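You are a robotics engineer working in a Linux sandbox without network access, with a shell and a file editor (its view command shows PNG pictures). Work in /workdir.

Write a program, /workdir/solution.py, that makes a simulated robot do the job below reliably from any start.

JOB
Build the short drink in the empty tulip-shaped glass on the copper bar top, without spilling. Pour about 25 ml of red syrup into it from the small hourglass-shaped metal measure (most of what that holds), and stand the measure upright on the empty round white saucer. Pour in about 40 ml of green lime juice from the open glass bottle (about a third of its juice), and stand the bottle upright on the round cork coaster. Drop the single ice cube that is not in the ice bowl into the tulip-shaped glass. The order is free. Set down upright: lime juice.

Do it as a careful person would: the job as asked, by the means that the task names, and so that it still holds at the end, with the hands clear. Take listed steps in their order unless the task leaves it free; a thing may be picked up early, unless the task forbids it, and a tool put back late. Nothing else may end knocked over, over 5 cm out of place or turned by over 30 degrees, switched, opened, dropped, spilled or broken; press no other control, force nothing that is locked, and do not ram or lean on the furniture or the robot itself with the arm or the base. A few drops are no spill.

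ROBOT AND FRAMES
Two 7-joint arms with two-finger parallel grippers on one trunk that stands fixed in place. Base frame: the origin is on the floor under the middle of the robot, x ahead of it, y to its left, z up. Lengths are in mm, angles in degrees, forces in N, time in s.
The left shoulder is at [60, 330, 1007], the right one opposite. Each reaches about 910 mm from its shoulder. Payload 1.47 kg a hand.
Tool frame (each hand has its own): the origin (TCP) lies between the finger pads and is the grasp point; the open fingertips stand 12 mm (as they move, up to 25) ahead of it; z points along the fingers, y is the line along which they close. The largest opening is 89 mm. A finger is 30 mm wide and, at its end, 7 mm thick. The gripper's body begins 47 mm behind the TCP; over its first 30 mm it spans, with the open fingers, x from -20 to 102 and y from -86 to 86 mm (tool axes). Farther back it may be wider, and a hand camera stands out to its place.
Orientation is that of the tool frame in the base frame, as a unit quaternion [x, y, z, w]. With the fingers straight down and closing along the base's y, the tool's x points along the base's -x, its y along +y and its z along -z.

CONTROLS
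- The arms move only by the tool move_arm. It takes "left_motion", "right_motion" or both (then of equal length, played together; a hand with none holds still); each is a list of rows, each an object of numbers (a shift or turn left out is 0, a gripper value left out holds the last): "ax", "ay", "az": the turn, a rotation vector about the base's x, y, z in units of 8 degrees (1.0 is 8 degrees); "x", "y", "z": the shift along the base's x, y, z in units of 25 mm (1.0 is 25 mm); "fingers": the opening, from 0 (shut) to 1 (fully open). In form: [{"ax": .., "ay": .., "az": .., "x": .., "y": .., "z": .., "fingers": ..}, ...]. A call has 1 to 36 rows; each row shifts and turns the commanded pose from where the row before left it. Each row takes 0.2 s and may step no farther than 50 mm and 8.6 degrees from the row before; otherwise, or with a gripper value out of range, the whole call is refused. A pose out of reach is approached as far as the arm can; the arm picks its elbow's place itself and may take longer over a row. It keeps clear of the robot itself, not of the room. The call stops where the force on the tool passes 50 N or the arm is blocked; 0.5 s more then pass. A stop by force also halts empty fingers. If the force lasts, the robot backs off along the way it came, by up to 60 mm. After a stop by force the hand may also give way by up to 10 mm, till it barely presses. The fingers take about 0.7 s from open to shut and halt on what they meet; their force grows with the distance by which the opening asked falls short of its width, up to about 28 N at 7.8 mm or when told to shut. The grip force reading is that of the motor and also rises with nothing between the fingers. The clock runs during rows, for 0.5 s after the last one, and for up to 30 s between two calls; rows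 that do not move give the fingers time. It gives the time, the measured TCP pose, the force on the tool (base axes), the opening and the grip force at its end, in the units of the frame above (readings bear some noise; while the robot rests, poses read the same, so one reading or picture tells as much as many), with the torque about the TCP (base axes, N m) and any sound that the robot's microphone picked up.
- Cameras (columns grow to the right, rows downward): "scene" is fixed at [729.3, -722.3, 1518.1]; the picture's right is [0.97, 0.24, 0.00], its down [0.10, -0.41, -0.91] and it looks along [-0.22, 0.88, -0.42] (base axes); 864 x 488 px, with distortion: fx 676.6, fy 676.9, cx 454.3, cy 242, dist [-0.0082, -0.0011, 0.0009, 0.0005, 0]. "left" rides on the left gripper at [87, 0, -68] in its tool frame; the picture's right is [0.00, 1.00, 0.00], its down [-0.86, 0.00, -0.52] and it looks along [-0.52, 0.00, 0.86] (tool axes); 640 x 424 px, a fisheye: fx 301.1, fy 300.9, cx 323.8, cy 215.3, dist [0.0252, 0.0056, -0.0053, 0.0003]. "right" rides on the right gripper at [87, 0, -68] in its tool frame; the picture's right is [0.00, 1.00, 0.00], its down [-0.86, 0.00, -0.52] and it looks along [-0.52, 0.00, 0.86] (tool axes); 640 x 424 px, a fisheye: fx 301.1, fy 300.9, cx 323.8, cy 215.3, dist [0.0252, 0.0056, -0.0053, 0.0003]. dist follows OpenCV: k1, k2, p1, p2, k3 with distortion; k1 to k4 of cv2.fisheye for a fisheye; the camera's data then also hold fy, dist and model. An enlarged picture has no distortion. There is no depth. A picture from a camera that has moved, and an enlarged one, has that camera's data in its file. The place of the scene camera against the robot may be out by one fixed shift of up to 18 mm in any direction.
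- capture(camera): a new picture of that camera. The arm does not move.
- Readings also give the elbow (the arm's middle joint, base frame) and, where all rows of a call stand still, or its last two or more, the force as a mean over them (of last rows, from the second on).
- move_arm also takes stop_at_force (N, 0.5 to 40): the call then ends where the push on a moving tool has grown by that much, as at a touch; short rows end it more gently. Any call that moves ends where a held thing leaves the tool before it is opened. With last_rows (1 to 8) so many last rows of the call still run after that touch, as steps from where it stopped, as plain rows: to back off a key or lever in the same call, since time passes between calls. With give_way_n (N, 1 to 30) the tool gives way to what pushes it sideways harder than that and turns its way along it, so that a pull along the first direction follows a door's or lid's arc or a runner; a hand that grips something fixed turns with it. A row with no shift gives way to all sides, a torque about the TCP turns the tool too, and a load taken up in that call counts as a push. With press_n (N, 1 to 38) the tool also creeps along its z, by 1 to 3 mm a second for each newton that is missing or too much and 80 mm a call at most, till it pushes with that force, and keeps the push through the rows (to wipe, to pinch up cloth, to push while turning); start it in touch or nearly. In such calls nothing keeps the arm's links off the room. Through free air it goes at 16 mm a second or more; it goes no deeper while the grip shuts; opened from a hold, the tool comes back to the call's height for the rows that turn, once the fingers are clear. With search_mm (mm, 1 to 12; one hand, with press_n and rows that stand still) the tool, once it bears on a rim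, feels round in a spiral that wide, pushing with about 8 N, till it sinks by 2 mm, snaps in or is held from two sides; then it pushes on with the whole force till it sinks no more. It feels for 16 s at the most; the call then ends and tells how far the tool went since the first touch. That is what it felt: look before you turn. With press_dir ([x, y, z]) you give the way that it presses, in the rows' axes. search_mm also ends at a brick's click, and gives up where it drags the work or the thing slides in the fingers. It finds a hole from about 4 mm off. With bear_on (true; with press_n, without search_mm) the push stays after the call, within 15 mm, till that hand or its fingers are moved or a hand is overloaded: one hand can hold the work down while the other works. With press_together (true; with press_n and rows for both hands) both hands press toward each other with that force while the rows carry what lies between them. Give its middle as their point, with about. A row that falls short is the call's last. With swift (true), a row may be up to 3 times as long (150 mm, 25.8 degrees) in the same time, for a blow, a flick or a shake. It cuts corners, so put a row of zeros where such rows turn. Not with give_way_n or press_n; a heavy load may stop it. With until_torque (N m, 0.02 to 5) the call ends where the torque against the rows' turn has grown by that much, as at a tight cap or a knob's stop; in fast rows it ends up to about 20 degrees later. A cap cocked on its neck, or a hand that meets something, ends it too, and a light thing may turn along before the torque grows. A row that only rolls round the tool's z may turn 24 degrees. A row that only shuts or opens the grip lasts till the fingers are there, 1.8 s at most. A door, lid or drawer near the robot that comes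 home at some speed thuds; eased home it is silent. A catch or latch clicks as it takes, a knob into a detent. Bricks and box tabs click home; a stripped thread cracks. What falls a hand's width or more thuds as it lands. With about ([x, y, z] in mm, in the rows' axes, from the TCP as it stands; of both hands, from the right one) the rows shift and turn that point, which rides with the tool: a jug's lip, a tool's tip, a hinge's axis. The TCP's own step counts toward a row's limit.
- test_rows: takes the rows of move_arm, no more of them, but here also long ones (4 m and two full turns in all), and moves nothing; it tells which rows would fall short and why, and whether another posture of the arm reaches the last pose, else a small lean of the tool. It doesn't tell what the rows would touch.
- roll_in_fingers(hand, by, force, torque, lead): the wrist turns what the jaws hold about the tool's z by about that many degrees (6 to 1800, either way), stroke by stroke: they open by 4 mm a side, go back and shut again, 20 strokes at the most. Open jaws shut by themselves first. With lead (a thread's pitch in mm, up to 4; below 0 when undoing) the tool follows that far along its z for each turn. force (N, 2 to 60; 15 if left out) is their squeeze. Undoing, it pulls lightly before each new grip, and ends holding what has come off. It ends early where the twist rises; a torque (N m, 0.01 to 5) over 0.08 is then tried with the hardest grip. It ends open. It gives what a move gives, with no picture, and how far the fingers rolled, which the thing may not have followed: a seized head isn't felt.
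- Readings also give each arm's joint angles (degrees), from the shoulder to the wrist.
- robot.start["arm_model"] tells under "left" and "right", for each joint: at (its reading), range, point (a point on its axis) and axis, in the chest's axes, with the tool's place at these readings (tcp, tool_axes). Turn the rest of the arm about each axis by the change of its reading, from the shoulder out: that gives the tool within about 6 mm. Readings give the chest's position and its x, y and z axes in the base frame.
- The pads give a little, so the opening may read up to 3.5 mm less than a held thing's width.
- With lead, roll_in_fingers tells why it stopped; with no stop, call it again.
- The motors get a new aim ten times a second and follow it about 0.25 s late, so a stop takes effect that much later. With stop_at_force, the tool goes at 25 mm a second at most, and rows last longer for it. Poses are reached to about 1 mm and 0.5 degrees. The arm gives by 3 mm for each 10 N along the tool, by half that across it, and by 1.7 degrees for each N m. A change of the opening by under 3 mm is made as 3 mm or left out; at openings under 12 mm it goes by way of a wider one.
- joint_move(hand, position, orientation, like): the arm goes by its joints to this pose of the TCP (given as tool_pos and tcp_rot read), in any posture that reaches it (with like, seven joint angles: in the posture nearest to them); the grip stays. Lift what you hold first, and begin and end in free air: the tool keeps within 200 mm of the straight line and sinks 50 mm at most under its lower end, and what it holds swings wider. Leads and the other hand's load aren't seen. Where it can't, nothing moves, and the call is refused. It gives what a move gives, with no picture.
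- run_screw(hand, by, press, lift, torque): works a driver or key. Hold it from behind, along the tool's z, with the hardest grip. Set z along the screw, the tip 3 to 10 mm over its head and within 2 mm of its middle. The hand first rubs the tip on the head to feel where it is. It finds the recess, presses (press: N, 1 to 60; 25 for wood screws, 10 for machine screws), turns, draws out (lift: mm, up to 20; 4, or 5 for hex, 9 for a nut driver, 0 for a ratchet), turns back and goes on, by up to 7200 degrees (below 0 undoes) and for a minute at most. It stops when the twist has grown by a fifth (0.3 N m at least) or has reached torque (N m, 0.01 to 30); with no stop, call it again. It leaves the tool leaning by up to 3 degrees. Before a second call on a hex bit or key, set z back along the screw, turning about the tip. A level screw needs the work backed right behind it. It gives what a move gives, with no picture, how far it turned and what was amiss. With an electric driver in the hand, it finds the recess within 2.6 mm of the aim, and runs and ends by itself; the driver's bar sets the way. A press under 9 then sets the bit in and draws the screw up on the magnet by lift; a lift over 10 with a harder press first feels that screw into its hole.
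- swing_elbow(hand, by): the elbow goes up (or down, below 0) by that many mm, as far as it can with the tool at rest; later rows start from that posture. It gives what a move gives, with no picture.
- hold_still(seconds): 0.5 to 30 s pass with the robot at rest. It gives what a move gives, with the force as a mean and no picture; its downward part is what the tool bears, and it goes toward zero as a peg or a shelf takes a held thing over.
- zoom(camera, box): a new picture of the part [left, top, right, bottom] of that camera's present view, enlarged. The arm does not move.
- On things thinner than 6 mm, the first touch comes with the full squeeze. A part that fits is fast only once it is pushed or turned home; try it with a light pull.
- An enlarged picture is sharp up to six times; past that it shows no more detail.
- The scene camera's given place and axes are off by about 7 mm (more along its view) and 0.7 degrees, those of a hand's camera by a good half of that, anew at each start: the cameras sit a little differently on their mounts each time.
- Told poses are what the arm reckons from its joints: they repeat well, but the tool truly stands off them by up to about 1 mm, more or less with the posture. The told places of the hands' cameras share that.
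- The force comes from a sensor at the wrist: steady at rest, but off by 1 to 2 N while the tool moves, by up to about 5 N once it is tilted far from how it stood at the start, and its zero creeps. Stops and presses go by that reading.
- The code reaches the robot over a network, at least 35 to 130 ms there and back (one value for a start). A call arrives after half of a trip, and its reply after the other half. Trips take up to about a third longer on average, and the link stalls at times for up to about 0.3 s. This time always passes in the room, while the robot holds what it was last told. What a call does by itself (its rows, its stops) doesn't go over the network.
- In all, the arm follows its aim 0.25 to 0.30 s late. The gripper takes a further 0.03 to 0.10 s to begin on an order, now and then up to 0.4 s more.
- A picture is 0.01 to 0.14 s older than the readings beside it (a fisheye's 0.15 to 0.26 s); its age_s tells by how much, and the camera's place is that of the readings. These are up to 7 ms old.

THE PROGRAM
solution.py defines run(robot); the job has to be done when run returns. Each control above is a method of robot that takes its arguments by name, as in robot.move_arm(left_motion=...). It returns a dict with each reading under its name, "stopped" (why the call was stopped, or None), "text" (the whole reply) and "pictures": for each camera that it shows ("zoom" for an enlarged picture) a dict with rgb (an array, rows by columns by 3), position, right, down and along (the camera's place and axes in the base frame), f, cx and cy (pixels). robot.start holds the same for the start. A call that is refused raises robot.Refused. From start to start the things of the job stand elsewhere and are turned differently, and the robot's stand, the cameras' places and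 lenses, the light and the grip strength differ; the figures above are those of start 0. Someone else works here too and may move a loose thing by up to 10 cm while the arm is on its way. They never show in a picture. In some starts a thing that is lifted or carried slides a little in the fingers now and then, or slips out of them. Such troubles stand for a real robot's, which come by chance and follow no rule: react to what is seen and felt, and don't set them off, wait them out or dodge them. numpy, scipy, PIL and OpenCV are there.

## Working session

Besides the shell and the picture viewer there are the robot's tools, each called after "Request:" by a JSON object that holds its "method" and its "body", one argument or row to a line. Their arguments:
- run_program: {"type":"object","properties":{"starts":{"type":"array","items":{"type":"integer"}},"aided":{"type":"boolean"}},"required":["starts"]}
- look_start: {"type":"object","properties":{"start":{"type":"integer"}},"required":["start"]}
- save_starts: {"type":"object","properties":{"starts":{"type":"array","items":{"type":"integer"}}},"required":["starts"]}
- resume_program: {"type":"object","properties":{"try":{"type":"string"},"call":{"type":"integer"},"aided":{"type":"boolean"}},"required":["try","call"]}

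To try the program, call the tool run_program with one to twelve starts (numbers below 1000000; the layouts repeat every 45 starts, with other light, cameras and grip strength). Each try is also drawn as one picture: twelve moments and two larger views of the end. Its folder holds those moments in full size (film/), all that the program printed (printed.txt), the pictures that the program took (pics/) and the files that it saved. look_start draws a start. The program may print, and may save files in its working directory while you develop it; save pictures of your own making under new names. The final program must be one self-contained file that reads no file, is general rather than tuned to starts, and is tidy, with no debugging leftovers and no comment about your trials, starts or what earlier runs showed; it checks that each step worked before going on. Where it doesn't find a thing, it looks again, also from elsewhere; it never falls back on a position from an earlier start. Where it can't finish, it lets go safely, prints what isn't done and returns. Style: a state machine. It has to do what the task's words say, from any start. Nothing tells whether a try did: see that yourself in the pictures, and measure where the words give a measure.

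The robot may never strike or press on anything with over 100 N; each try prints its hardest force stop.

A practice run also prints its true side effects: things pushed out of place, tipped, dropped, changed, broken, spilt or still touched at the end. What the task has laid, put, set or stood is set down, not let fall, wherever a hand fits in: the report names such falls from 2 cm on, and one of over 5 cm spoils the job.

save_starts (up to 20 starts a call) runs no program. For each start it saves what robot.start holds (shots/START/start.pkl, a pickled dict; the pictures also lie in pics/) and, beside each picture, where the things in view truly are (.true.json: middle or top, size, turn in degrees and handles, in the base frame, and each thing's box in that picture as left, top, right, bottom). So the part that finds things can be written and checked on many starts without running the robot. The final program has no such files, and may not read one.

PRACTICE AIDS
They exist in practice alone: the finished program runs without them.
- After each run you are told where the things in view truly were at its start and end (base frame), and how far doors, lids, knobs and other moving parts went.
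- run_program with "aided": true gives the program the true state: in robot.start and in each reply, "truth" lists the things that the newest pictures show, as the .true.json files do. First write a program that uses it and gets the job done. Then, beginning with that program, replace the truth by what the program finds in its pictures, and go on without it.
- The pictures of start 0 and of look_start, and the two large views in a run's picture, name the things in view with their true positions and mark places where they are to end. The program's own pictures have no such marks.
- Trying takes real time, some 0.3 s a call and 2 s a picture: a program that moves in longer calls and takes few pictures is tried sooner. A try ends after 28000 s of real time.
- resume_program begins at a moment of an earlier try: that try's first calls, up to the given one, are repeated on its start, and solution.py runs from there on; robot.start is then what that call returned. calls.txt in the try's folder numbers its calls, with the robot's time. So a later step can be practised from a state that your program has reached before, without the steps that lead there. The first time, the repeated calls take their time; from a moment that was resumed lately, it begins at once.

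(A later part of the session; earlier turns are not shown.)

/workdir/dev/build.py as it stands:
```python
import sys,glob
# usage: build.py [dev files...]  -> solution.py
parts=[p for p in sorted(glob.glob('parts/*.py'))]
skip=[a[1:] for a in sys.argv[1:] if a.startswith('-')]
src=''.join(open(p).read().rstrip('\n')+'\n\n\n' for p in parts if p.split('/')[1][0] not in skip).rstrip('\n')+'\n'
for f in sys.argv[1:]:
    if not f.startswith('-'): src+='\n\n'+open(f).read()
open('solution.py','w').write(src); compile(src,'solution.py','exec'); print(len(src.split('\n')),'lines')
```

```bash
cd /workdir; cat parts/a_head.py parts/b_things.py parts/c_arm.py
```

```text
"""Builds a short drink: syrup from the measure, lime juice from the bottle, one ice cube.

The hand cameras survey the bar top, a sampling planner picks the arm, the grasp and the way
for each step, and the free hand watches the level in the glass while the other one pours.
Lengths are in mm, volumes in ml, angles in degrees (joint angles in radians).
"""
import heapq
import itertools
from dataclasses import dataclass, replace
from functools import cached_property

import cv2
import numpy as np
from scipy import ndimage, optimize
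from scipy.spatial import cKDTree
from scipy.spatial.transform import Rotation

HANDS = ("left", "right")
OTHER = dict(zip(HANDS, HANDS[::-1]))
TABLE = 940.0                       # height of the bar top
TABLE_FRONT = 310.0                 # nothing of the bar lies nearer to the robot
UP = np.array([0.0, 0.0, 1.0])
MAX_OPENING = 89.0


class Trouble(Exception):
    """A step did not work out."""


# ---------------------------------------------------------------- geometry

def unit(v):
    return v / np.linalg.norm(v, axis=-1, keepdims=True)


def heading(yaw, pitch=0.0):
    """Unit vectors with this compass direction that point `pitch` below the level."""
    a, p = np.broadcast_arrays(np.radians(yaw), np.radians(pitch))
    return np.stack([np.cos(a) * np.cos(p), np.sin(a) * np.cos(p), -np.sin(p)], -1)


def bearing(v):
    return np.degrees(np.arctan2(v[..., 1], v[..., 0]))


def wrap(angle):
    return (angle + 180.0) % 360.0 - 180.0


def tool_axes(yaw, pitch):
    """Tool orientation: fingers along the heading, closing level, camera on top."""
    z, x = heading(yaw, pitch), heading(yaw, np.asarray(pitch) - 90.0)
    return np.stack([x, np.cross(z, x), z], -1)


def turn(rotvec):
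    """Rotation matrices of rotation vectors given in degrees."""
    rotvec = np.asarray(rotvec, float)
    flat = Rotation.from_rotvec(rotvec.reshape(-1, 3), degrees=True).as_matrix()
    return flat.reshape(rotvec.shape + (3,))


def turn_between(start, end):
    """Rotation vectors (degrees, base axes) that take one orientation to the other."""
    m = end @ np.swapaxes(start, -1, -2)
    return Rotation.from_matrix(m.reshape(-1, 3, 3)).as_rotvec(degrees=True).reshape(m.shape[:-1])


def apply(matrix, v):
    return (matrix @ v[..., None])[..., 0]


def on_table(xy, height=0.0):
    xy = np.asarray(xy, float)
    return np.concatenate([xy, np.zeros(xy.shape[:-1] + (1,)) + TABLE + height], -1)


# ---------------------------------------------------------------- the things of the job

@dataclass(frozen=True)
class Shape:
    """A thing that is round about its upright axis; profiles are (height, radius) pairs."""
    outside: tuple
    inside: tuple = ()

    @property
    def height(self):
        return self.outside[-1][0]

    @property
    def radius(self):
        return max(r for _, r in self.outside)

    @property
    def rim(self):
        return self.outside[-1][1]

    def radius_at(self, z):
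        return np.interp(z, *np.transpose(self.outside))

    def bore_at(self, z):
        return np.interp(z, *np.transpose(self.inside))

    def _slices(self):
        edges = np.linspace(self.inside[0][0], self.height, 401)
        z = (edges[1:] + edges[:-1]) / 2
        return edges, z, self.bore_at(z), edges[1] - edges[0]

    def volume_at(self, level):
        edges, _, r, dz = self._slices()
        return np.interp(level, edges, np.r_[0, np.cumsum(np.pi * r * r * dz)]) / 1000

    def level_of(self, volume):
        edges = self._slices()[0]
        return np.interp(volume, self.volume_at(edges), edges)

    def holds(self, tilt):
        """What stays inside at this tilt."""
        _, z, r, dz = self._slices()
        slope = np.tan(np.radians(np.clip(tilt, 0.01, 89.99)))
        dry = np.clip((self.inside[-1][1] - (self.height - z) / slope) / r, -1, 1)
        return float(np.sum(r * r * (np.arccos(dry) - dry * np.sqrt(1 - dry * dry))) * dz / 1000)

    def tilt_for(self, volume):
        """The tilt at which this much stays inside."""
        tilts = np.arange(90.0, -0.1, -0.25)
        return float(np.interp(volume, [self.holds(t) for t in tilts], tilts))

    def skin(self, spacing, around):
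        """Points on the outside, from the middle of the foot, with the axis as z."""
        z = np.linspace(0, self.height, int(np.ceil(self.height / spacing)) + 1)[:, None, None]
        rings = self.radius_at(z) * heading(np.arange(around) * 360.0 / around) + z * UP
        return np.r_[np.zeros((1, 3)), rings.reshape(-1, 3)]

    def lines(self, eye):
        """Points and directions of the lines that it shows to an eye: its rim, its foot and its two sides."""
        points, directions = [], []
        for z, radius in (self.outside[-1], self.outside[0]):
            angles = np.linspace(0, 360, int(2.5 * radius), endpoint=False)
            points.append(radius * heading(angles) + z * UP)
            directions.append(heading(angles + 90.0))
        z = np.arange(2.0, self.height - 1.0, 3.0)
        radius, slope = self.radius_at(z), self.radius_at(z + 0.5) - self.radius_at(z - 0.5)
        cosine = (radius + slope * (eye[2] - z)) / np.hypot(*eye[:2])
        z, radius, slope, cosine = (values[np.abs(cosine) < 0.9, None] for values in (z, radius, slope, cosine))
        for side in (-1, 1):
            out = heading(bearing(eye) + side * np.degrees(np.arccos(cosine[:, 0])))
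            points.append(radius * out + z * UP)
            directions.append(slope * out + UP)
        return np.concatenate(points), np.concatenate(directions)

    @cached_property
    def _distances(self):
        out, z = np.meshgrid(np.arange(200.0), np.arange(300.0), indexing="ij")
        free = (z > self.height) | (out > self.radius_at(z))
        cavity = (z > self.inside[0][0]) & (out < self.bore_at(z) - 0.5) if self.inside else False
        return [ndimage.distance_transform_edt(mask).astype(np.float32) for mask in (free, free | cavity)]

    def distance(self, foot, points, hollow=False):
        """How far points are from this thing, as a solid or as a vessel, with its foot at that place."""
        out = np.hypot(points[..., 0] - foot[0], points[..., 1] - foot[1])
        return self._distances[hollow][np.minimum(out + 0.5, 199).astype(np.int32),
                                       np.clip(points[..., 2] - foot[2] + 0.5, 0, 299).astype(np.int32)]


class Cube(Shape):
    """A cube, which counts as round where only the room that it takes matters."""

    def lines(self, eye):
        half, steps = self.height / 2, np.linspace(-0.8, 0.8, 12)[:, None]
        points, directions = [], []
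        for a, b in itertools.combinations(np.r_[np.eye(3), -np.eye(3)], 2):
            if a @ b == 0 and max((eye - half * UP) @ a, (eye - half * UP) @ b) > half:
                points.append(half * (UP + a + b + steps * np.cross(a, b)))
                directions.append(np.tile(np.cross(a, b), (len(steps), 1)))
        return np.concatenate(points), np.concatenate(directions)


SHAPES = {
    "glass": Shape(((0, 23), (6, 24), (12, 30), (22, 34), (40, 31.5), (68, 25), (86, 27), (110, 35)),
                   ((8, 20), (13, 28), (22, 32), (40, 29.5), (68, 23), (86, 25), (110, 33.3))),
    "measure": Shape(((0, 19.5), (31, 9), (34, 9), (88, 22)), ((35, 8.2), (88, 21.2))),
    "bottle": Shape(((0, 35.5), (79, 35.5), (148, 22.5), (155, 25), (169, 25)),
                    ((5, 33.3), (79, 33.3), (148, 20.3), (155, 22), (169, 22))),
    "cube": Cube(((0, 17), (25, 17))),
    "coaster": Shape(((0, 50), (6, 50))),
    "saucer": Shape(((0, 35), (20, 75)), ((6, 31), (20, 72))),
}


@dataclass(frozen=True)
class Grip:
    """A way to hold a thing. Pairs are ranges that the planner draws from."""
    lowest: tuple       # height on the thing of the lower edge of the pads
    pitch: tuple        # how far the fingers point below the level
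    ahead: tuple        # how far the thing's axis lies ahead of the TCP
    opening: tuple      # of the fingers on their way in
    width: float        # of the thing between the pads
    cost: float         # of choosing it
    suits: bool = True  # whether the thing's task can be done in this hold, or it can only be moved


@dataclass(frozen=True)
class Pour:
    """What is poured from a vessel, and how."""
    amount: float
    most_tilt: float
    sides: dict         # ways that it may be tipped, from the heading of the fingers, with their costs
    lip_path: tuple     # (tilt, how far the lip is then short of the middle of the glass) pairs


@dataclass(frozen=True)
class Task:
    """Where a thing is to go, and how it can be held."""
    stand: str
    stand_heights: tuple    # range for the height of its foot, over that of the stand, when it is let go
    stand_slack: float      # how far from the middle of the stand it may be put
    grips: tuple


POURS = {
    "measure": Pour(25.0, 62.0, {0.0: 0.0, -20.0: 0.7, 20.0: 0.7}, ((0, 0), (25, -3), (40, 0), (62, 8))),
    "bottle": Pour(40.0, 94.0, {-90.0: 0.0, 90.0: 0.0}, ((0, 10), (90, 10))),
}
TASKS = {
    "cube": Task("glass", (88.0, 112.0), 0.0, (Grip((8, 8), (45, 90), (10, 14), (46, 64), 26.0, 0.0),)),
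    "measure": Task("saucer", (6.0, 6.0), 4.0, (Grip((64, 66), (8, 70), (7, 13), (58, 72), 43.0, 0.0),
                                                Grip((18.5, 18.5), (22, 40), (5, 12), (40, 66), 27.0, 6.0),
                                                Grip((66, 66), (60, 90), (6, 12), (58, 72), 43.0, 1.0, False))),
    "bottle": Task("coaster", (6.0, 6.0), 8.0, (Grip((38, 48), (9, 25), (4, 9), (89, 89), 71.0, 0.0),
                                                Grip((132, 132), (0, 90), (4, 11), (66, 80), 50.0, 1.0, False))),
}
# ---------------------------------------------------------------- the arms and the room they need

def fingertip(opening):
    """How far the fingertips stand ahead of the TCP."""
    return np.interp(opening, [22, 44, 71, 89], [25, 24, 19, 12])


def hand_balls(opening):
    """Centres (tool frame) and radii of balls that cover the hand at these openings."""
    half, tip = np.asarray(opening, float) / 2, fingertip(opening)
    out, back = np.interp(opening, [0, 44, 89], [46, 64, 78]), np.interp(opening, [0, 44, 89], [-44, -51, -70])
    balls = [(94, 0, -83, 20), (60, 0, -106, 12), (0, 0, -160, 44), (-42, 0, -94, 17), (-42, 0, -108, 17)]
    for side in (-1, 1):
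        balls += [(x, side * (half + y), tip - z, r) for x in (-9, 9) for y, z, r in ((5, 5, 6), (7, 21, 8))]
        balls += [(0, side * (half + 13), tip - 45, 14), (0, side * (half + 12 + out) / 2, (tip - 45 + back) / 2, 13),
                  (0, side * out, back, 11), (0, side * 22, -90, 31), (0, side * 14, -125, 36)]
        balls += [(x, side * y, z, 15) for x in (-10, 10) for y, z in ((13, -61), (39, -56))]
    centres = np.stack([np.stack(np.broadcast_arrays(x, y, z, half)[:3], -1) for x, y, z, _ in balls], -2)
    return centres.astype(float), np.array([ball[3] for ball in balls], float)


class Arm:
    """Kinematics of one arm, for many postures at once."""

    TURN_LENGTH = 200.0     # mm of error that a radian of error counts for
    # Balls that cover the links of the right arm: joint, place from it in the zero posture, radius.
    LINKS = np.array([
        (1, 0, 62, 10, 70), (1, 0, 66, 100, 66), (1, 0, 0, 150, 54), (1, 0, 0, 205, 54),
        (2, 8, 4, -42, 55), (2, 52, 24, 0, 55),
        (3, 0, -30, 0, 54), (3, 0, -73, 0, 55), (3, -40, -72, 45, 55), (3, -76, -70, 84, 56), (3, -78, -8, 90, 56),
        (3, -78, 0, 142, 53), (3, -78, 0, 190, 52),
        (4, 0, -10, -112, 52), (4, 0, -46, -72, 48), (4, 0, -50, -30, 47), (4, 0, -48, 6, 48),
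        (5, 0, 14, 0, 48), (5, -40, 10, 2, 48), (5, -76, 0, 4, 48), (5, -76, 0, 50, 45)])
    UPPER, OUTER = slice(0, 4), slice(12, 26)       # the balls of the upper arm, and from the wrist to the hand

    def __init__(self, model, chest, rng):
        self.rng = rng
        self.low, self.high = np.radians(model["range"]).T
        self.high[5] = min(self.high[5], np.radians(155.0))     # short of folding the hand onto the forearm
        self._take_as_zero(np.array(model["point"]) + chest, unit(np.array(model["axis"])), np.array(model["tcp"]) + chest,
                           Rotation.from_matrix(np.array(model["tool_axes"]).T).as_matrix())
        self._take_as_zero(*self.forward(-np.radians(model["at"])))
        self.shoulder = self.points[0]
        self.link_places = self.LINKS[:, 1:4] * [1.0, -np.sign(self.shoulder[1]), 1.0]      # the left arm is its mirror image
        seeds = rng.uniform(self.low + 0.2, self.high - 0.2, (150000, 7))
        points, _, _, tool = self.forward(seeds)
        usable = (points[:, 3, 2] > self.shoulder[2] - 20) & (points[:, 6, 2] > TABLE) & (points[:, 6, 0] > 50)
        self.seeds = seeds[usable]
        self.seed_index = cKDTree(self._pose_key(points[usable, 6], tool[usable]))

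    def _take_as_zero(self, points, axes, tcp, tool):
        self.points, self.axes, self.tcp, self.tool = points, axes, tcp, tool
        self.cross = np.cross(np.eye(3), axes[:, None])

    @staticmethod
    def _pose_key(flange, tool):
        return np.c_[flange - 97.0 * tool[:, :, 2], 150.0 * tool[:, :, 2], 60.0 * tool[:, :, 0]]

    def frames(self, q):
        """The point on each joint, and the orientation of the link behind it."""
        angle = q[..., None, None]
        rots = np.eye(3) + np.sin(angle) * self.cross + (1 - np.cos(angle)) * (self.cross @ self.cross)
        points = np.empty(q.shape + (3,))
        points[..., 0, :] = self.points[0]
        for i in range(1, 7):
            points[..., i, :] = points[..., i - 1, :] + rots[..., i - 1, :, :] @ (self.points[i] - self.points[i - 1])
            rots[..., i, :, :] = rots[..., i - 1, :, :] @ rots[..., i, :, :]
        return points, rots

    def _tool_pose(self, points, rots):
        return points[..., 6, :] + rots[..., 6, :, :] @ (self.tcp - self.points[6]), rots[..., 6, :, :] @ self.tool

    def forward(self, q):
        """Joint points, joint axes, tool place and tool orientation."""
        points, rots = self.frames(q)
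        return (points, apply(rots, self.axes), *self._tool_pose(points, rots))

    def step(self, q, place, rot, damping):
        """The least joint step toward a tool pose, and the error before it."""
        points, axes, tcp, tool = self.forward(q)
        twist = np.cross(np.swapaxes(tool, -1, -2), np.swapaxes(rot, -1, -2)).sum(-2) / 2
        sine = np.linalg.norm(twist, axis=-1, keepdims=True)
        angle = np.arctan2(sine, ((tool * rot).sum((-1, -2))[..., None] - 1) / 2)
        error = np.concatenate([place - tcp, self.TURN_LENGTH * twist * angle / np.maximum(sine, 1e-9)], -1)
        jac = np.concatenate([np.cross(axes, tcp[..., None, :] - points), self.TURN_LENGTH * axes], -1)
        gram = np.swapaxes(jac, -1, -2) @ jac + damping ** 2 * np.eye(6)
        return (jac @ np.linalg.solve(gram, error[..., None]))[..., 0], np.linalg.norm(error, axis=-1)

    def swung(self, q, by):
        """The postures with the elbow swung a little, by so many degrees of joint travel, the tool at rest."""
        points, axes, tcp, _ = self.forward(q)
        jac = np.concatenate([np.cross(axes, tcp[..., None, :] - points), self.TURN_LENGTH * axes], -1)
        return q + np.radians(by) * np.linalg.svd(jac)[0][..., 6]

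    @staticmethod
    def cramp(q):
        """A cost for postures that joint moves are loath to take: far folded, or with the upper arm plumb."""
        lean, fold = np.degrees(q[..., 1]), np.degrees(q[..., 3])
        return (np.maximum(fold - 150.0, 0) + np.maximum(-lean - 78.0, 0) + np.maximum(10.0 - np.abs(lean), 0)) / 4.0

    def solve(self, place, rot, q=None):
        """Postures for tool poses, near q or else drawn by chance, and which of them are good."""
        if q is None:
            near = self.seed_index.query(self._pose_key(place - 150.0 * rot[:, :, 2], rot), k=12)[1]
            q = self.seeds[near[np.arange(len(near)), self.rng.integers(0, 12, len(near))]]
        for damping in [40.0] * 4 + [12.0] * 4 + [3.0] * 5:
            dq, error = self.step(q, place, rot, damping)
            dq *= np.minimum(1, 0.6 / np.maximum(np.abs(dq).max(-1, keepdims=True), 1e-9))
            q = np.clip(q + dq, self.low + 0.15, self.high - 0.15)
        return q, error < 0.5

    def follow(self, q, places, rots):
        """The postures along tool paths, and the strain of each: 1 at a limit or a singular spot."""
        postures, strain = [], np.zeros(len(q))
        for i in range(places.shape[1]):
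            before, errors = q, []
            for damping in (6.0, 3.0, 2.0):
                dq, error = self.step(q, places[:, i], rots[:, i], damping)
                q = q + np.clip(dq, -0.6, 0.6)
                errors.append(error)
            haste = np.abs(q - before).max(-1) * self.TURN_LENGTH / (errors[0] + 3.0)
            play = np.minimum(q - self.low, self.high - q).min(-1)
            strain = np.max([strain, haste / 6.0, errors[-1] / 3.0, np.exp((0.1 - play) / 0.15)], 0)
            postures.append(q)
        return np.stack(postures, 1), strain

    def body(self, q, opening):
        """Centres of the balls that cover the links and the hand, their radii, and the tool pose."""
        points, rots = self.frames(q)
        tcp, tool = self._tool_pose(points, rots)
        joint = self.LINKS[:, 0]
        links = points[..., joint, :] + apply(rots[..., joint, :, :], self.link_places)
        hand, radii = hand_balls(opening)
        centres = np.concatenate([links, tcp[..., None, :] + hand @ np.swapaxes(tool, -1, -2)], -2)
        return centres, np.r_[self.LINKS[:, 4], radii], tcp, tool

    def outline(self, q):
        """Fewer, larger balls (x, y, z, radius) that cover the arm in these postures."""
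        centres, radii, tcp, tool = self.body(q, MAX_OPENING)
        count = len(self.LINKS) + 3
        centres = np.concatenate([centres[..., :count, :], (tcp - 45 * tool[..., 2])[..., None, :]], -2)
        sizes = np.broadcast_to(np.r_[radii[:count], 85.0], centres.shape[:-1])
        return np.concatenate([centres, sizes[..., None]], -1)


@dataclass(frozen=True)
class Room:
    """What stands in the way of an arm."""
    field: np.ndarray           # distances to the clutter, on a grid
    things: dict                # the things of the job: where their feet are
    cube_yaw: float = 0.0
    other: np.ndarray = None    # the outline of the other arm

    CELL, FAR = 4.0, 110.0
    LOW, HIGH = np.array([200.0, -800.0, TABLE]), np.array([1120.0, 820.0, TABLE + 340])
    GRID = [np.arange(low, high, 4.0, dtype=np.float32) for low, high in zip(LOW, HIGH)]

    @classmethod
    def field_of(cls, heights):
        """Distances to a height map that is laid on the grid."""
        field = np.full([len(axis) for axis in cls.GRID], cls.FAR, np.float32)
        for top in np.arange(10.0, heights.max() + 10, 10.0):
            aside = cv2.distanceTransform((heights <= top - 10).astype(np.uint8), cv2.DIST_L2, 5) * cls.CELL
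            above = np.maximum(cls.GRID[2] - TABLE - top, 0).astype(np.float32)
            np.minimum(field, np.sqrt(np.minimum(aside, cls.FAR)[..., None] ** 2 + above ** 2), out=field)
        return field

    def without(self, *names):
        return replace(self, things={name: foot for name, foot in self.things.items() if name not in names})

    def distance(self, points):
        nearest = np.full(points.shape[:-1], self.FAR, np.float32)
        low = (points[..., 2] < TABLE + 300) & (points[..., 0] > self.LOW[0])
        points = points[low].astype(np.float32)
        index = np.clip(((points - self.LOW) / self.CELL + 0.5).astype(np.int32), 0, np.array(self.field.shape) - 1)
        found = self.field[tuple(index.T)]
        for name, foot in self.things.items():
            found = np.minimum(found, SHAPES[name].distance(foot, points))
        nearest[low] = found
        return nearest

    def spare(self, arm, q, opening, load=None):
        """The least spare room of each posture; `load` are held points in the tool frame."""
        centres, radii, tcp, tool = arm.body(q, opening)
        link = np.arange(len(radii)) < len(arm.LINKS)
        x, y, z = np.moveaxis(centres, -1, 0)
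        clutter = self.distance(centres) - radii - np.where(link, 8.0, 4.0)
        table = np.hypot(np.maximum(TABLE_FRONT - x, 0), np.maximum(z - TABLE, 0)) - radii
        post = np.minimum(np.hypot(x, y) - 70.0, z - 800.0) - radii
        x, y, z, outer = x[..., arm.OUTER], y[..., arm.OUTER], z[..., arm.OUTER], radii[arm.OUTER]
        stands = np.sqrt((x - 60.0) ** 2 + (np.abs(y) - 330.0) ** 2 + np.maximum(z - 1060.0, 0) ** 2) - 120.0 - outer
        fold = np.linalg.norm(centres[..., arm.OUTER, None, :] - centres[..., None, arm.UPPER, :], axis=-1)
        fold = (fold - radii[arm.UPPER]).min(-1) - outer - 8.0
        table = np.where(link, table - 8.0, 6.0 * (table - 2.0))
        spare = np.min([gaps.min(-1) for gaps in (clutter, table, post, stands, fold)], 0)
        if load is not None:
            spare = np.minimum(spare, self.distance(tcp[..., None, :] + load @ np.swapaxes(tool, -1, -2)).min(-1) - 3.0)
        if self.other is not None:
            mine, theirs = arm.outline(q), self.other.reshape(-1, 4)
            squared = (mine[..., :3] ** 2).sum(-1)[..., None] + (theirs[:, :3] ** 2).sum(-1) - 2 * mine[..., :3] @ theirs[:, :3].T
            apart = (np.sqrt(np.maximum(squared, 0)) - theirs[:, 3]).min(-1) - mine[..., 3]
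            spare = np.minimum(spare, apart.min(-1) - 25.0)
        return spare
```

```bash
cd /workdir; sed -i 's/^         rig.travel(hand, plan\[.ready_q.\]\[0\], room); WATCH\[0\] = None/        rig.travel(hand, plan["ready_q"][0], room)/' dev/x_pour.py; python3 dev/build.py dev/x_common.py dev/x_shoot.py dev/x_pour.py; python3 -c "import ast;ast.parse(open('solution.py').read());print('ok')"; cat parts/d_plan.py
```

```text
1419 lines
ok
# ---------------------------------------------------------------- planning

LIP_GAP = 9.0           # room kept between the rim of the glass and what is above it
HOVER = 25.0            # height over the support at which carrying starts and ends
MOVE_COST, POUR_COST = 8.0, 2.0
SHARES = np.linspace(0, 1, 9)[:, None, None]


class Batch(dict):
    """Candidate plans: equally long arrays by name, with the posture "q" and the "cost" so far."""

    def __len__(self):
        return len(self["cost"])

    @classmethod
    def join(cls, batches):
        batches = [batch for batch in batches if len(batch)]
        if not batches:
            return cls(cost=np.zeros(0))
        return cls({name: np.concatenate([batch[name] for batch in batches]) for name in batches[0]})

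    def take(self, index):
        return Batch({name: values[index] for name, values in self.items()})

    def best(self, count=1):
        return self.take(np.argsort(self["cost"])[:count])

    def draw(self, count, rng):
        """So many candidates drawn from these, the cheap ones more often."""
        weights = np.exp((self["cost"].min() - self["cost"]) / 1.5)
        return self.take(rng.choice(len(self), count, p=weights / weights.sum()))


def pose_path(keys, counts):
    """Tool paths through key poses (place, orientation), with so many steps from each to the next."""
    places, rots = [], []
    for (p0, r0), (p1, r1), count in zip(keys, keys[1:], counts):
        s = np.linspace(0, 1, count + 1)[1:, None]
        places.append(p0[:, None] + s * (p1 - p0)[:, None])
        rots.append(turn(s * turn_between(r0, r1)[:, None]) @ r0[:, None])
    return np.concatenate(places, 1), np.concatenate(rots, 1)


def upright_pose(plans, foot, yaw):
    """The tool pose that has the held vessel upright with its foot there."""
    rot = tool_axes(yaw, plans["pitch"])
    return foot - apply(rot, plans["foot"]), rot


def held_points(plans, points):
    """Points of the held vessel, in the tool frame."""
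    return plans["foot"][:, None] + points @ tool_axes(0.0, plans["pitch"])


def carry_keys(plans, name):
    """Key poses of a carry: the start, over the start, half way, over the end, the end."""
    feet, yaws = np.moveaxis(plans[name + "_feet"], 1, 0), plans[name + "_yaws"].T
    return [upright_pose(plans, foot, yaw) for foot, yaw in zip(feet, yaws)]


def pour_poses(plans, vessel, glass, tilts):
    """Tool poses that tip the vessel about its lip, which stays as low over the glass as it can."""
    shape = SHAPES[vessel]
    upright = tool_axes(plans["pour_yaw"], plans["pitch"])
    toward = heading(plans["pour_yaw"] + plans["pour_side"])
    lip = plans["foot"] + apply(np.swapaxes(upright, 1, 2), shape.height * UP + shape.rim * toward)
    (hand, radii), skin = hand_balls(plans["width"]), held_points(plans, shape.skin(14.0, 8))
    points = np.concatenate([hand, skin], 1) - lip[:, None]
    radii = np.r_[radii, np.zeros(skin.shape[1])] + LIP_GAP
    grid = np.arange(0.0, 106.0, 7.0)

    def tipped(angles):
        return turn(np.asarray(angles)[:, None] * np.cross(UP, toward)[:, None]) @ upright[:, None]

    def short(angles):
        return np.interp(angles, *np.transpose(POURS[vessel].lip_path))[:, None] * toward[:, None]

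    spots = points[:, None] @ np.swapaxes(tipped(grid), 2, 3) - short(grid)[:, :, None]
    beside = np.maximum(np.hypot(spots[..., 0], spots[..., 1]) - SHAPES["glass"].rim, 0)
    over = np.where(beside < radii, np.sqrt(np.maximum(radii ** 2 - beside ** 2, 0)) - spots[..., 2], 0).max(-1)
    over = np.maximum(over, -spots[..., hand.shape[1]:, 2].min(-1) - 30.0)
    over = np.maximum.accumulate(over[:, ::-1], 1)[:, ::-1]
    weights = np.array([np.interp(tilts, grid, row) for row in np.eye(len(grid))])
    lips = glass + SHAPES["glass"].height * UP - short(tilts) + (over @ weights)[..., None] * UP
    rots = tipped(tilts)
    return lips - apply(rots, lip[:, None]), rots


class Planner:
    """Tries many ways to do a step with one arm and keeps those that get through."""

    def __init__(self, arm, room, effort=1.0, hint=None):
        self.arm, self.rng, self.room, self.effort, self.hint = arm, arm.rng, room, effort, hint

    def count(self, usual):
        return int(usual * self.effort)

    def choose(self, plans, name, drawn, scatter=0.0):
        """Records drawn choices; a third of the candidates stay near the choice of an earlier plan."""
        if self.hint is not None and name in self.hint:
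            near = len(drawn) // 3
            noise = self.rng.normal(0, 1, drawn[:near].shape).T * np.linspace(0, 1, near)
            drawn[:near] = self.hint[name][0] + noise.T * scatter
        plans[name] = drawn
        return drawn

    def postures(self, plans, place, rot, room, q=None):
        """Gives each candidate a free posture for its tool pose, near q if given; drops those without one."""
        near = np.linalg.norm(place - 247.0 * rot[:, :, 2] - self.arm.shoulder, axis=1) < 730.0
        plans = plans.take(near)
        if not len(plans):
            return plans
        seeds = None if q is None else np.tile(q, (len(plans), 1))
        plans["q"], found = self.arm.solve(place[near], rot[near], seeds)
        plans = plans.take(found)
        return plans.take(room.spare(self.arm, plans["q"], plans["opening"]) > 0)

    def trace(self, q, places, rots, opening, room, load):
        """The postures at the ends of tool paths, and the cost of each path: infinite if it is barred."""
        alive, q = np.arange(len(q)), q.copy()
        spare, strain = np.full(len(q), np.inf), np.zeros(len(q))
        for i in range(0, places.shape[1], 3):
            if not len(alive):
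                break
            postures, effort = self.arm.follow(q[alive], places[alive, i:i + 3], rots[alive, i:i + 3])
            free = room.spare(self.arm, postures, opening[alive, None], None if load is None else load[alive, None])
            q[alive], strain[alive] = postures[:, -1], np.maximum(strain[alive], effort)
            spare[alive] = np.minimum(spare[alive], free.min(1))
            alive = alive[(spare[alive] > 0) & (strain[alive] < 1)]
        cost = np.full(len(q), np.inf)
        cost[alive] = 3.0 * np.exp(-spare[alive] / 10.0) + 2.0 * strain[alive] ** 2
        return q, cost

    def along(self, plans, places, rots, opening, room, load=None, keep=None):
        """Moves the candidates along their tool paths; drops those that do not get through.

        With `keep`, so many of the best are tried again with the elbow a little off to either side.
        """
        q, cost = self.trace(plans["q"], places, rots, opening, room, load)
        kept = np.argsort(plans["cost"] + cost)[:np.isfinite(cost).sum()][:keep]
        if keep and len(kept):
            for by in (-3.0, 3.0):
                twin, again = self.trace(self.arm.swung(plans["q"][kept], by), places[kept], rots[kept], opening[kept],
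                                         room, None if load is None else load[kept])
                drift = np.linalg.norm(twin - q[kept], axis=1)
                cost[kept] += np.where(np.isfinite(again), 3.0 * np.clip(drift - 0.1, 0, 0.6), 2.5)
        return Batch(plans, q=q, cost=plans["cost"] + cost).take(kept)

    def hand_gaps(self, plans, name, opening, yaw, way):
        """The least room that the hand leaves a thing, whose foot is at the origin, along straight ways."""
        place, rot = upright_pose(plans, np.zeros(3), yaw)
        hand, radii = hand_balls(opening)
        spots = place[:, None] + hand @ np.swapaxes(rot, 1, 2) + way[..., None, :]
        return (SHAPES[name].distance(np.zeros(3), spots, hollow=name == "glass") - radii).min((0, 2)) - 3.0

    def grasps(self, name, for_task):
        """Ways to take hold of a thing and to lift it."""
        return Batch.join([self.grasps_with(name, grip) for grip in TASKS[name].grips if grip.suits or not for_task])

    def grasps_with(self, name, grip):
        count, foot, room = self.count(4000), self.room.things[name], self.room.without(name)
        lowest, pitch, ahead, opening, slope = (self.rng.uniform(*span, count) for span in
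                                                (grip.lowest, grip.pitch, grip.ahead, grip.opening, (0, 90)))
        up = tool_axes(0.0, pitch)[:, 2]
        height = lowest + np.minimum(15.0 / (up[:, 0] + 1e-6), (fingertip(grip.width) - ahead) / (1e-6 - up[:, 2]))
        yaw = bearing(foot - self.arm.shoulder) + self.rng.uniform(-1, 1, count) * (105.0 + 0.8 * pitch)
        if name == "cube":
            yaw = self.room.cube_yaw + 90.0 * np.round((yaw - self.room.cube_yaw) / 90.0)
            slope = np.maximum(slope, 50.0)
        plans = Batch(cost=(ahead - grip.ahead[0]) / 12.0 + grip.cost, pitch=pitch, opening=opening,
                      width=np.full(count, grip.width), foot=ahead[:, None] * UP - height[:, None] * up, grasp_yaw=yaw,
                      way_in=-(70.0 + 0.3 * slope)[:, None] * heading(yaw, slope))
        gap = self.hand_gaps(plans, name, opening, yaw, SHARES * plans["way_in"])
        plans["cost"] += 1.5 * np.exp(-gap / 3.0)
        plans = plans.take(gap > 0)
        plans = self.postures(plans, *upright_pose(plans, foot, plans["grasp_yaw"]), room)
        if not len(plans):
            return plans
        plans["grasp_q"] = plans["q"]
        place, rot = upright_pose(plans, foot, plans["grasp_yaw"])
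        path = pose_path([(place, rot), (place + plans["way_in"], rot)], [6])
        plans = self.along(plans, *path, plans["opening"], room, keep=600)
        plans["ready_q"], plans["q"] = plans["q"], plans["grasp_q"]
        plans["cost"] += self.arm.cramp(plans["ready_q"])
        return self.lifts(plans, name)

    def approaches(self, plans, name, q):
        """Checks a planned grasp, and the lift after it, from the posture that the arm really has."""
        place, rot = upright_pose(plans, self.room.things[name], plans["grasp_yaw"])
        path = pose_path([(place + plans["way_in"], rot), (place, rot)], [6])
        plans = Batch(plans, q=np.tile(q, (len(plans), 1)), cost=np.zeros(len(plans)))
        return self.lifts(self.along(plans, *path, plans["opening"], self.room.without(name)), name)

    def lifts(self, plans, name):
        plans["at"], plans["yaw"] = np.tile(self.room.things[name] + HOVER * UP, (len(plans), 1)), plans["grasp_yaw"]
        place, rot = upright_pose(plans, plans["at"], plans["yaw"])
        return self.along(plans, place[:, None], rot[:, None], plans["width"], self.room.without(name))

    def carry(self, plans, step, name, end, end_yaw):
        """Adds a way to carry the thing upright: up, across and down to the foot place `end`."""
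        count, start, start_yaw = len(plans), plans["at"], plans["yaw"]
        level = self.choose(plans, step + "_level", self.rng.choice([0.0, 135.0, 195.0, 230.0], count), 15.0)
        pulls = self.choose(plans, step + "_pulls", self.rng.choice([0.0, 0.0, 0.0, 30.0, 70.0, 140.0], (count, 2)), 10.0)
        veers = self.choose(plans, step + "_veers", self.rng.normal(0, 25, (count, 2)), 8.0)
        ends = np.stack([start, end], 1)
        vias = ends + pulls[..., None] * heading(bearing(self.arm.shoulder - ends) + veers)
        vias[..., 2] = np.maximum(level + TABLE, ends[..., 2].max(1))[:, None]
        plans[step + "_feet"] = np.stack([start, vias[:, 0], vias.mean(1), vias[:, 1], end], 1)
        plans[step + "_yaws"] = start_yaw[:, None] + (end_yaw - start_yaw)[:, None] * [0.0, 0.0, 0.5, 1.0, 1.0]
        plans["at"], plans["yaw"] = end, end_yaw
        plans["cost"] += np.abs(pulls).sum(1) / 500.0 + np.abs(end_yaw - start_yaw) / 200.0 + level / 1000.0
        load = held_points(plans, SHAPES[name].skin(30.0, 8))
        return self.along(plans, *pose_path(carry_keys(plans, step), [6, 9, 9, 6]), plans["width"],
                          self.room.without(name), load, keep=100)

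    def pours(self, plans, name):
        """Adds ways to bring the held vessel to the glass, tip it and right it again."""
        if not len(plans):
            return plans
        count, glass = self.count(700), self.room.things["glass"]
        plans = plans.draw(count, self.rng)
        yaw = self.choose(plans, "pour_yaw", bearing(glass - self.arm.shoulder) + self.rng.uniform(-80, 80, count), 8.0)
        plans["pour_yaw"] = plans["yaw"] + wrap(yaw - plans["yaw"])
        sides = POURS[name].sides
        plans["cost"] += [sides[side] for side in self.choose(plans, "pour_side", self.rng.choice(list(sides), count))]
        place, rot = pour_poses(plans, name, glass, [0.0])
        plans = self.carry(plans, "pour", name, place[:, 0] + apply(rot[:, 0], plans["foot"]), plans["pour_yaw"])
        return self.tips(plans, name)

    def tips(self, plans, name):
        if not len(plans):
            return plans
        plans["pour_q"] = plans["q"]
        path = pour_poses(plans, name, self.room.things["glass"], np.linspace(0, POURS[name].most_tilt, 13)[1:])
        load = held_points(plans, SHAPES[name].skin(30.0, 8))
        plans = self.along(plans, *path, plans["width"], self.room.without(name, "glass"), load, keep=100)
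        plans["q"] = plans["pour_q"]
        return plans

    def set_downs(self, plans, name, spot=None):
        """Adds ways to carry the thing to its stand, or else to a spot, and to draw the hand back there."""
        if not len(plans):
            return plans
        count, task = self.count(1500), TASKS[name]
        plans = plans.draw(count, self.rng)
        middle = self.room.things[task.stand] if spot is None else spot
        outward = bearing(middle - self.arm.shoulder)
        swing = self.rng.uniform(-1, 1, count) * self.rng.choice([12.0, 40.0, 110.0], count)
        yaw = plans["yaw"] + wrap(self.choose(plans, "stand_yaw", outward + swing, 6.0) - plans["yaw"])
        slope = np.clip(self.choose(plans, "out_slope", self.rng.uniform(0, 90, count), 8.0), 0, 90)
        short = self.choose(plans, "short", self.rng.choice([0.0, task.stand_slack], count)) * (spot is None)
        height = self.rng.uniform(*task.stand_heights, count) * (spot is None)
        plans["stand_yaw"], plans["stand_at"] = yaw, middle - short[:, None] * heading(outward) + height[:, None] * UP
        if name == "cube" and spot is None:
            plans["way_out"], plans["release"] = np.tile(60.0 * UP, (count, 1)), plans["width"] + 8.0
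            gap = self.hand_gaps(plans, task.stand, plans["release"], yaw, height[:, None] * UP + SHARES * plans["way_out"])
            plans["cost"] += (height - task.stand_heights[0]) / 8.0
        else:
            plans["way_out"], plans["release"] = -(70.0 + 0.3 * slope)[:, None] * heading(yaw, slope), plans["opening"]
            gap = self.hand_gaps(plans, name, plans["release"], yaw, SHARES * plans["way_out"])
        plans["cost"] += short / 5.0 + 1.5 * np.exp(-gap / 3.0)
        place, rot = upright_pose(plans, plans["stand_at"], yaw)
        room = self.room.without(name, task.stand) if spot is None else self.room.without(name)
        hand, radii = hand_balls(plans["release"])
        fits = (room.distance(place[:, None] + hand @ np.swapaxes(rot, 1, 2)) - radii).min(1) > 4.0
        near = np.linalg.norm(place - 247.0 * rot[:, :, 2] - self.arm.shoulder, axis=1) < 724.0
        plans = plans.take((gap > 0) & fits & near)
        if not len(plans):
            return plans
        over = plans["stand_at"].copy()
        over[:, 2] = np.maximum(over[:, 2] + HOVER, middle[2] + SHAPES[task.stand].height * (spot is None) + 16.0)
        plans = self.carry(plans, "stand", name, over, plans["stand_yaw"])
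        if not len(plans):
            return plans
        place, rot = upright_pose(plans, plans["stand_at"], plans["stand_yaw"])
        path = pose_path([(place + HOVER * UP, rot), (place, rot), (place + plans["way_out"], rot)], [2, 4])
        return self.along(plans, *path, plans["release"], room, keep=40)


def parking_spots(room, count):
    """Free spots on the bar top, well apart, where a thing can be stood for a while."""
    places = np.array(list(room.things.values()))
    low, high = places.min(0), places.max(0)
    grid = on_table(np.stack(np.meshgrid(np.arange(low[0], min(high[0], 790.0), 10.0),
                                         np.arange(low[1] - 40.0, high[1] + 40.0, 10.0)), -1).reshape(-1, 2))
    fixed = room.without(*TASKS)
    free = np.min([fixed.distance(grid + height * UP) for height in (4.0, 18.0, 80.0)], 0)
    merit = np.minimum(fixed.distance(grid + 70.0 * UP), 105.0) - np.abs(grid[:, 0] - 560.0) / 10.0
    merit[free < 55.0] = -np.inf
    spots = []
    while len(spots) < count and np.isfinite(merit.max()):
        spots.append(grid[np.argmax(merit)])
        merit[np.linalg.norm(grid - spots[-1], axis=1) < 90.0] = -np.inf
    return spots


@dataclass
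class Move:
    """One hold of a thing: taken up, perhaps poured from, and let go at its stand or at a spot."""
    name: str
    pours: bool
    spot: np.ndarray = None
    hand: str = None
    plan: Batch = None


def plan_moves(arms, room, parked, to_pour, to_stand, effort=1.0, budget=70):
    """The cheapest series of moves that does what is left (lazy best-first search); None if there is none."""
    spots, known, order = parking_spots(room, 6), {}, itertools.count()

    def work_out(move, places):
        options = []
        for hand in HANDS:
            planner = Planner(arms[hand], replace(room, things=places, other=parked[OTHER[hand]]), effort)
            key = (hand, move.name, move.pours, *(tuple(foot) for foot in places.values()))
            if key not in known:
                known[key] = planner.grasps(move.name, move.pours)
                known[key] = planner.pours(known[key], move.name) if move.pours else known[key]
            plans = planner.set_downs(known[key], move.name, move.spot)
            if len(plans):
                options.append((plans["cost"].min(), hand, plans.best()))
        cost, move.hand, move.plan = min(options, default=(None, None, None))
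        return cost

    def estimate(paid, pours, stands):
        return paid + 1.5 * (MOVE_COST * len(stands) + POUR_COST * len(pours))

    queue = [(0.0, next(order), 0.0, [], room.things, set(to_pour), set(to_stand))]
    while queue and budget > 0:
        _, _, paid, moves, places, pours, stands = heapq.heappop(queue)
        if moves and moves[-1].plan is None:
            move, budget = moves[-1], budget - 1
            cost = work_out(move, places)
            if cost is not None:
                places = {**places, move.name: move.plan["stand_at"][0]}
                pours = pours - {move.name} if move.pours else pours
                stands = stands - {move.name} if move.spot is None else stands
                paid += cost + MOVE_COST - 4.0
                heapq.heappush(queue, (estimate(paid, pours, stands), next(order), paid, moves, places, pours, stands))
            continue
        if not stands:
            return moves
        for name in (name for name in TASKS if name in stands):
            held = sum(move.name == name for move in moves)
            others = [foot for other, foot in places.items() if other != name]
            free = [spot for spot in spots if held < 2 and np.linalg.norm(spot - others, axis=1).min() > 110.0]
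            options = [(0.0, Move(name, name in pours))]
            for rank, spot in enumerate(free):
                options += [(MOVE_COST + rank + (not pour), Move(name, pour, spot)) for pour in {False, name in pours}]
            for extra, move in options:
                heapq.heappush(queue, (estimate(paid, pours, stands) + extra, next(order), paid,
                                       moves + [move], places, pours, stands))
    return None
```

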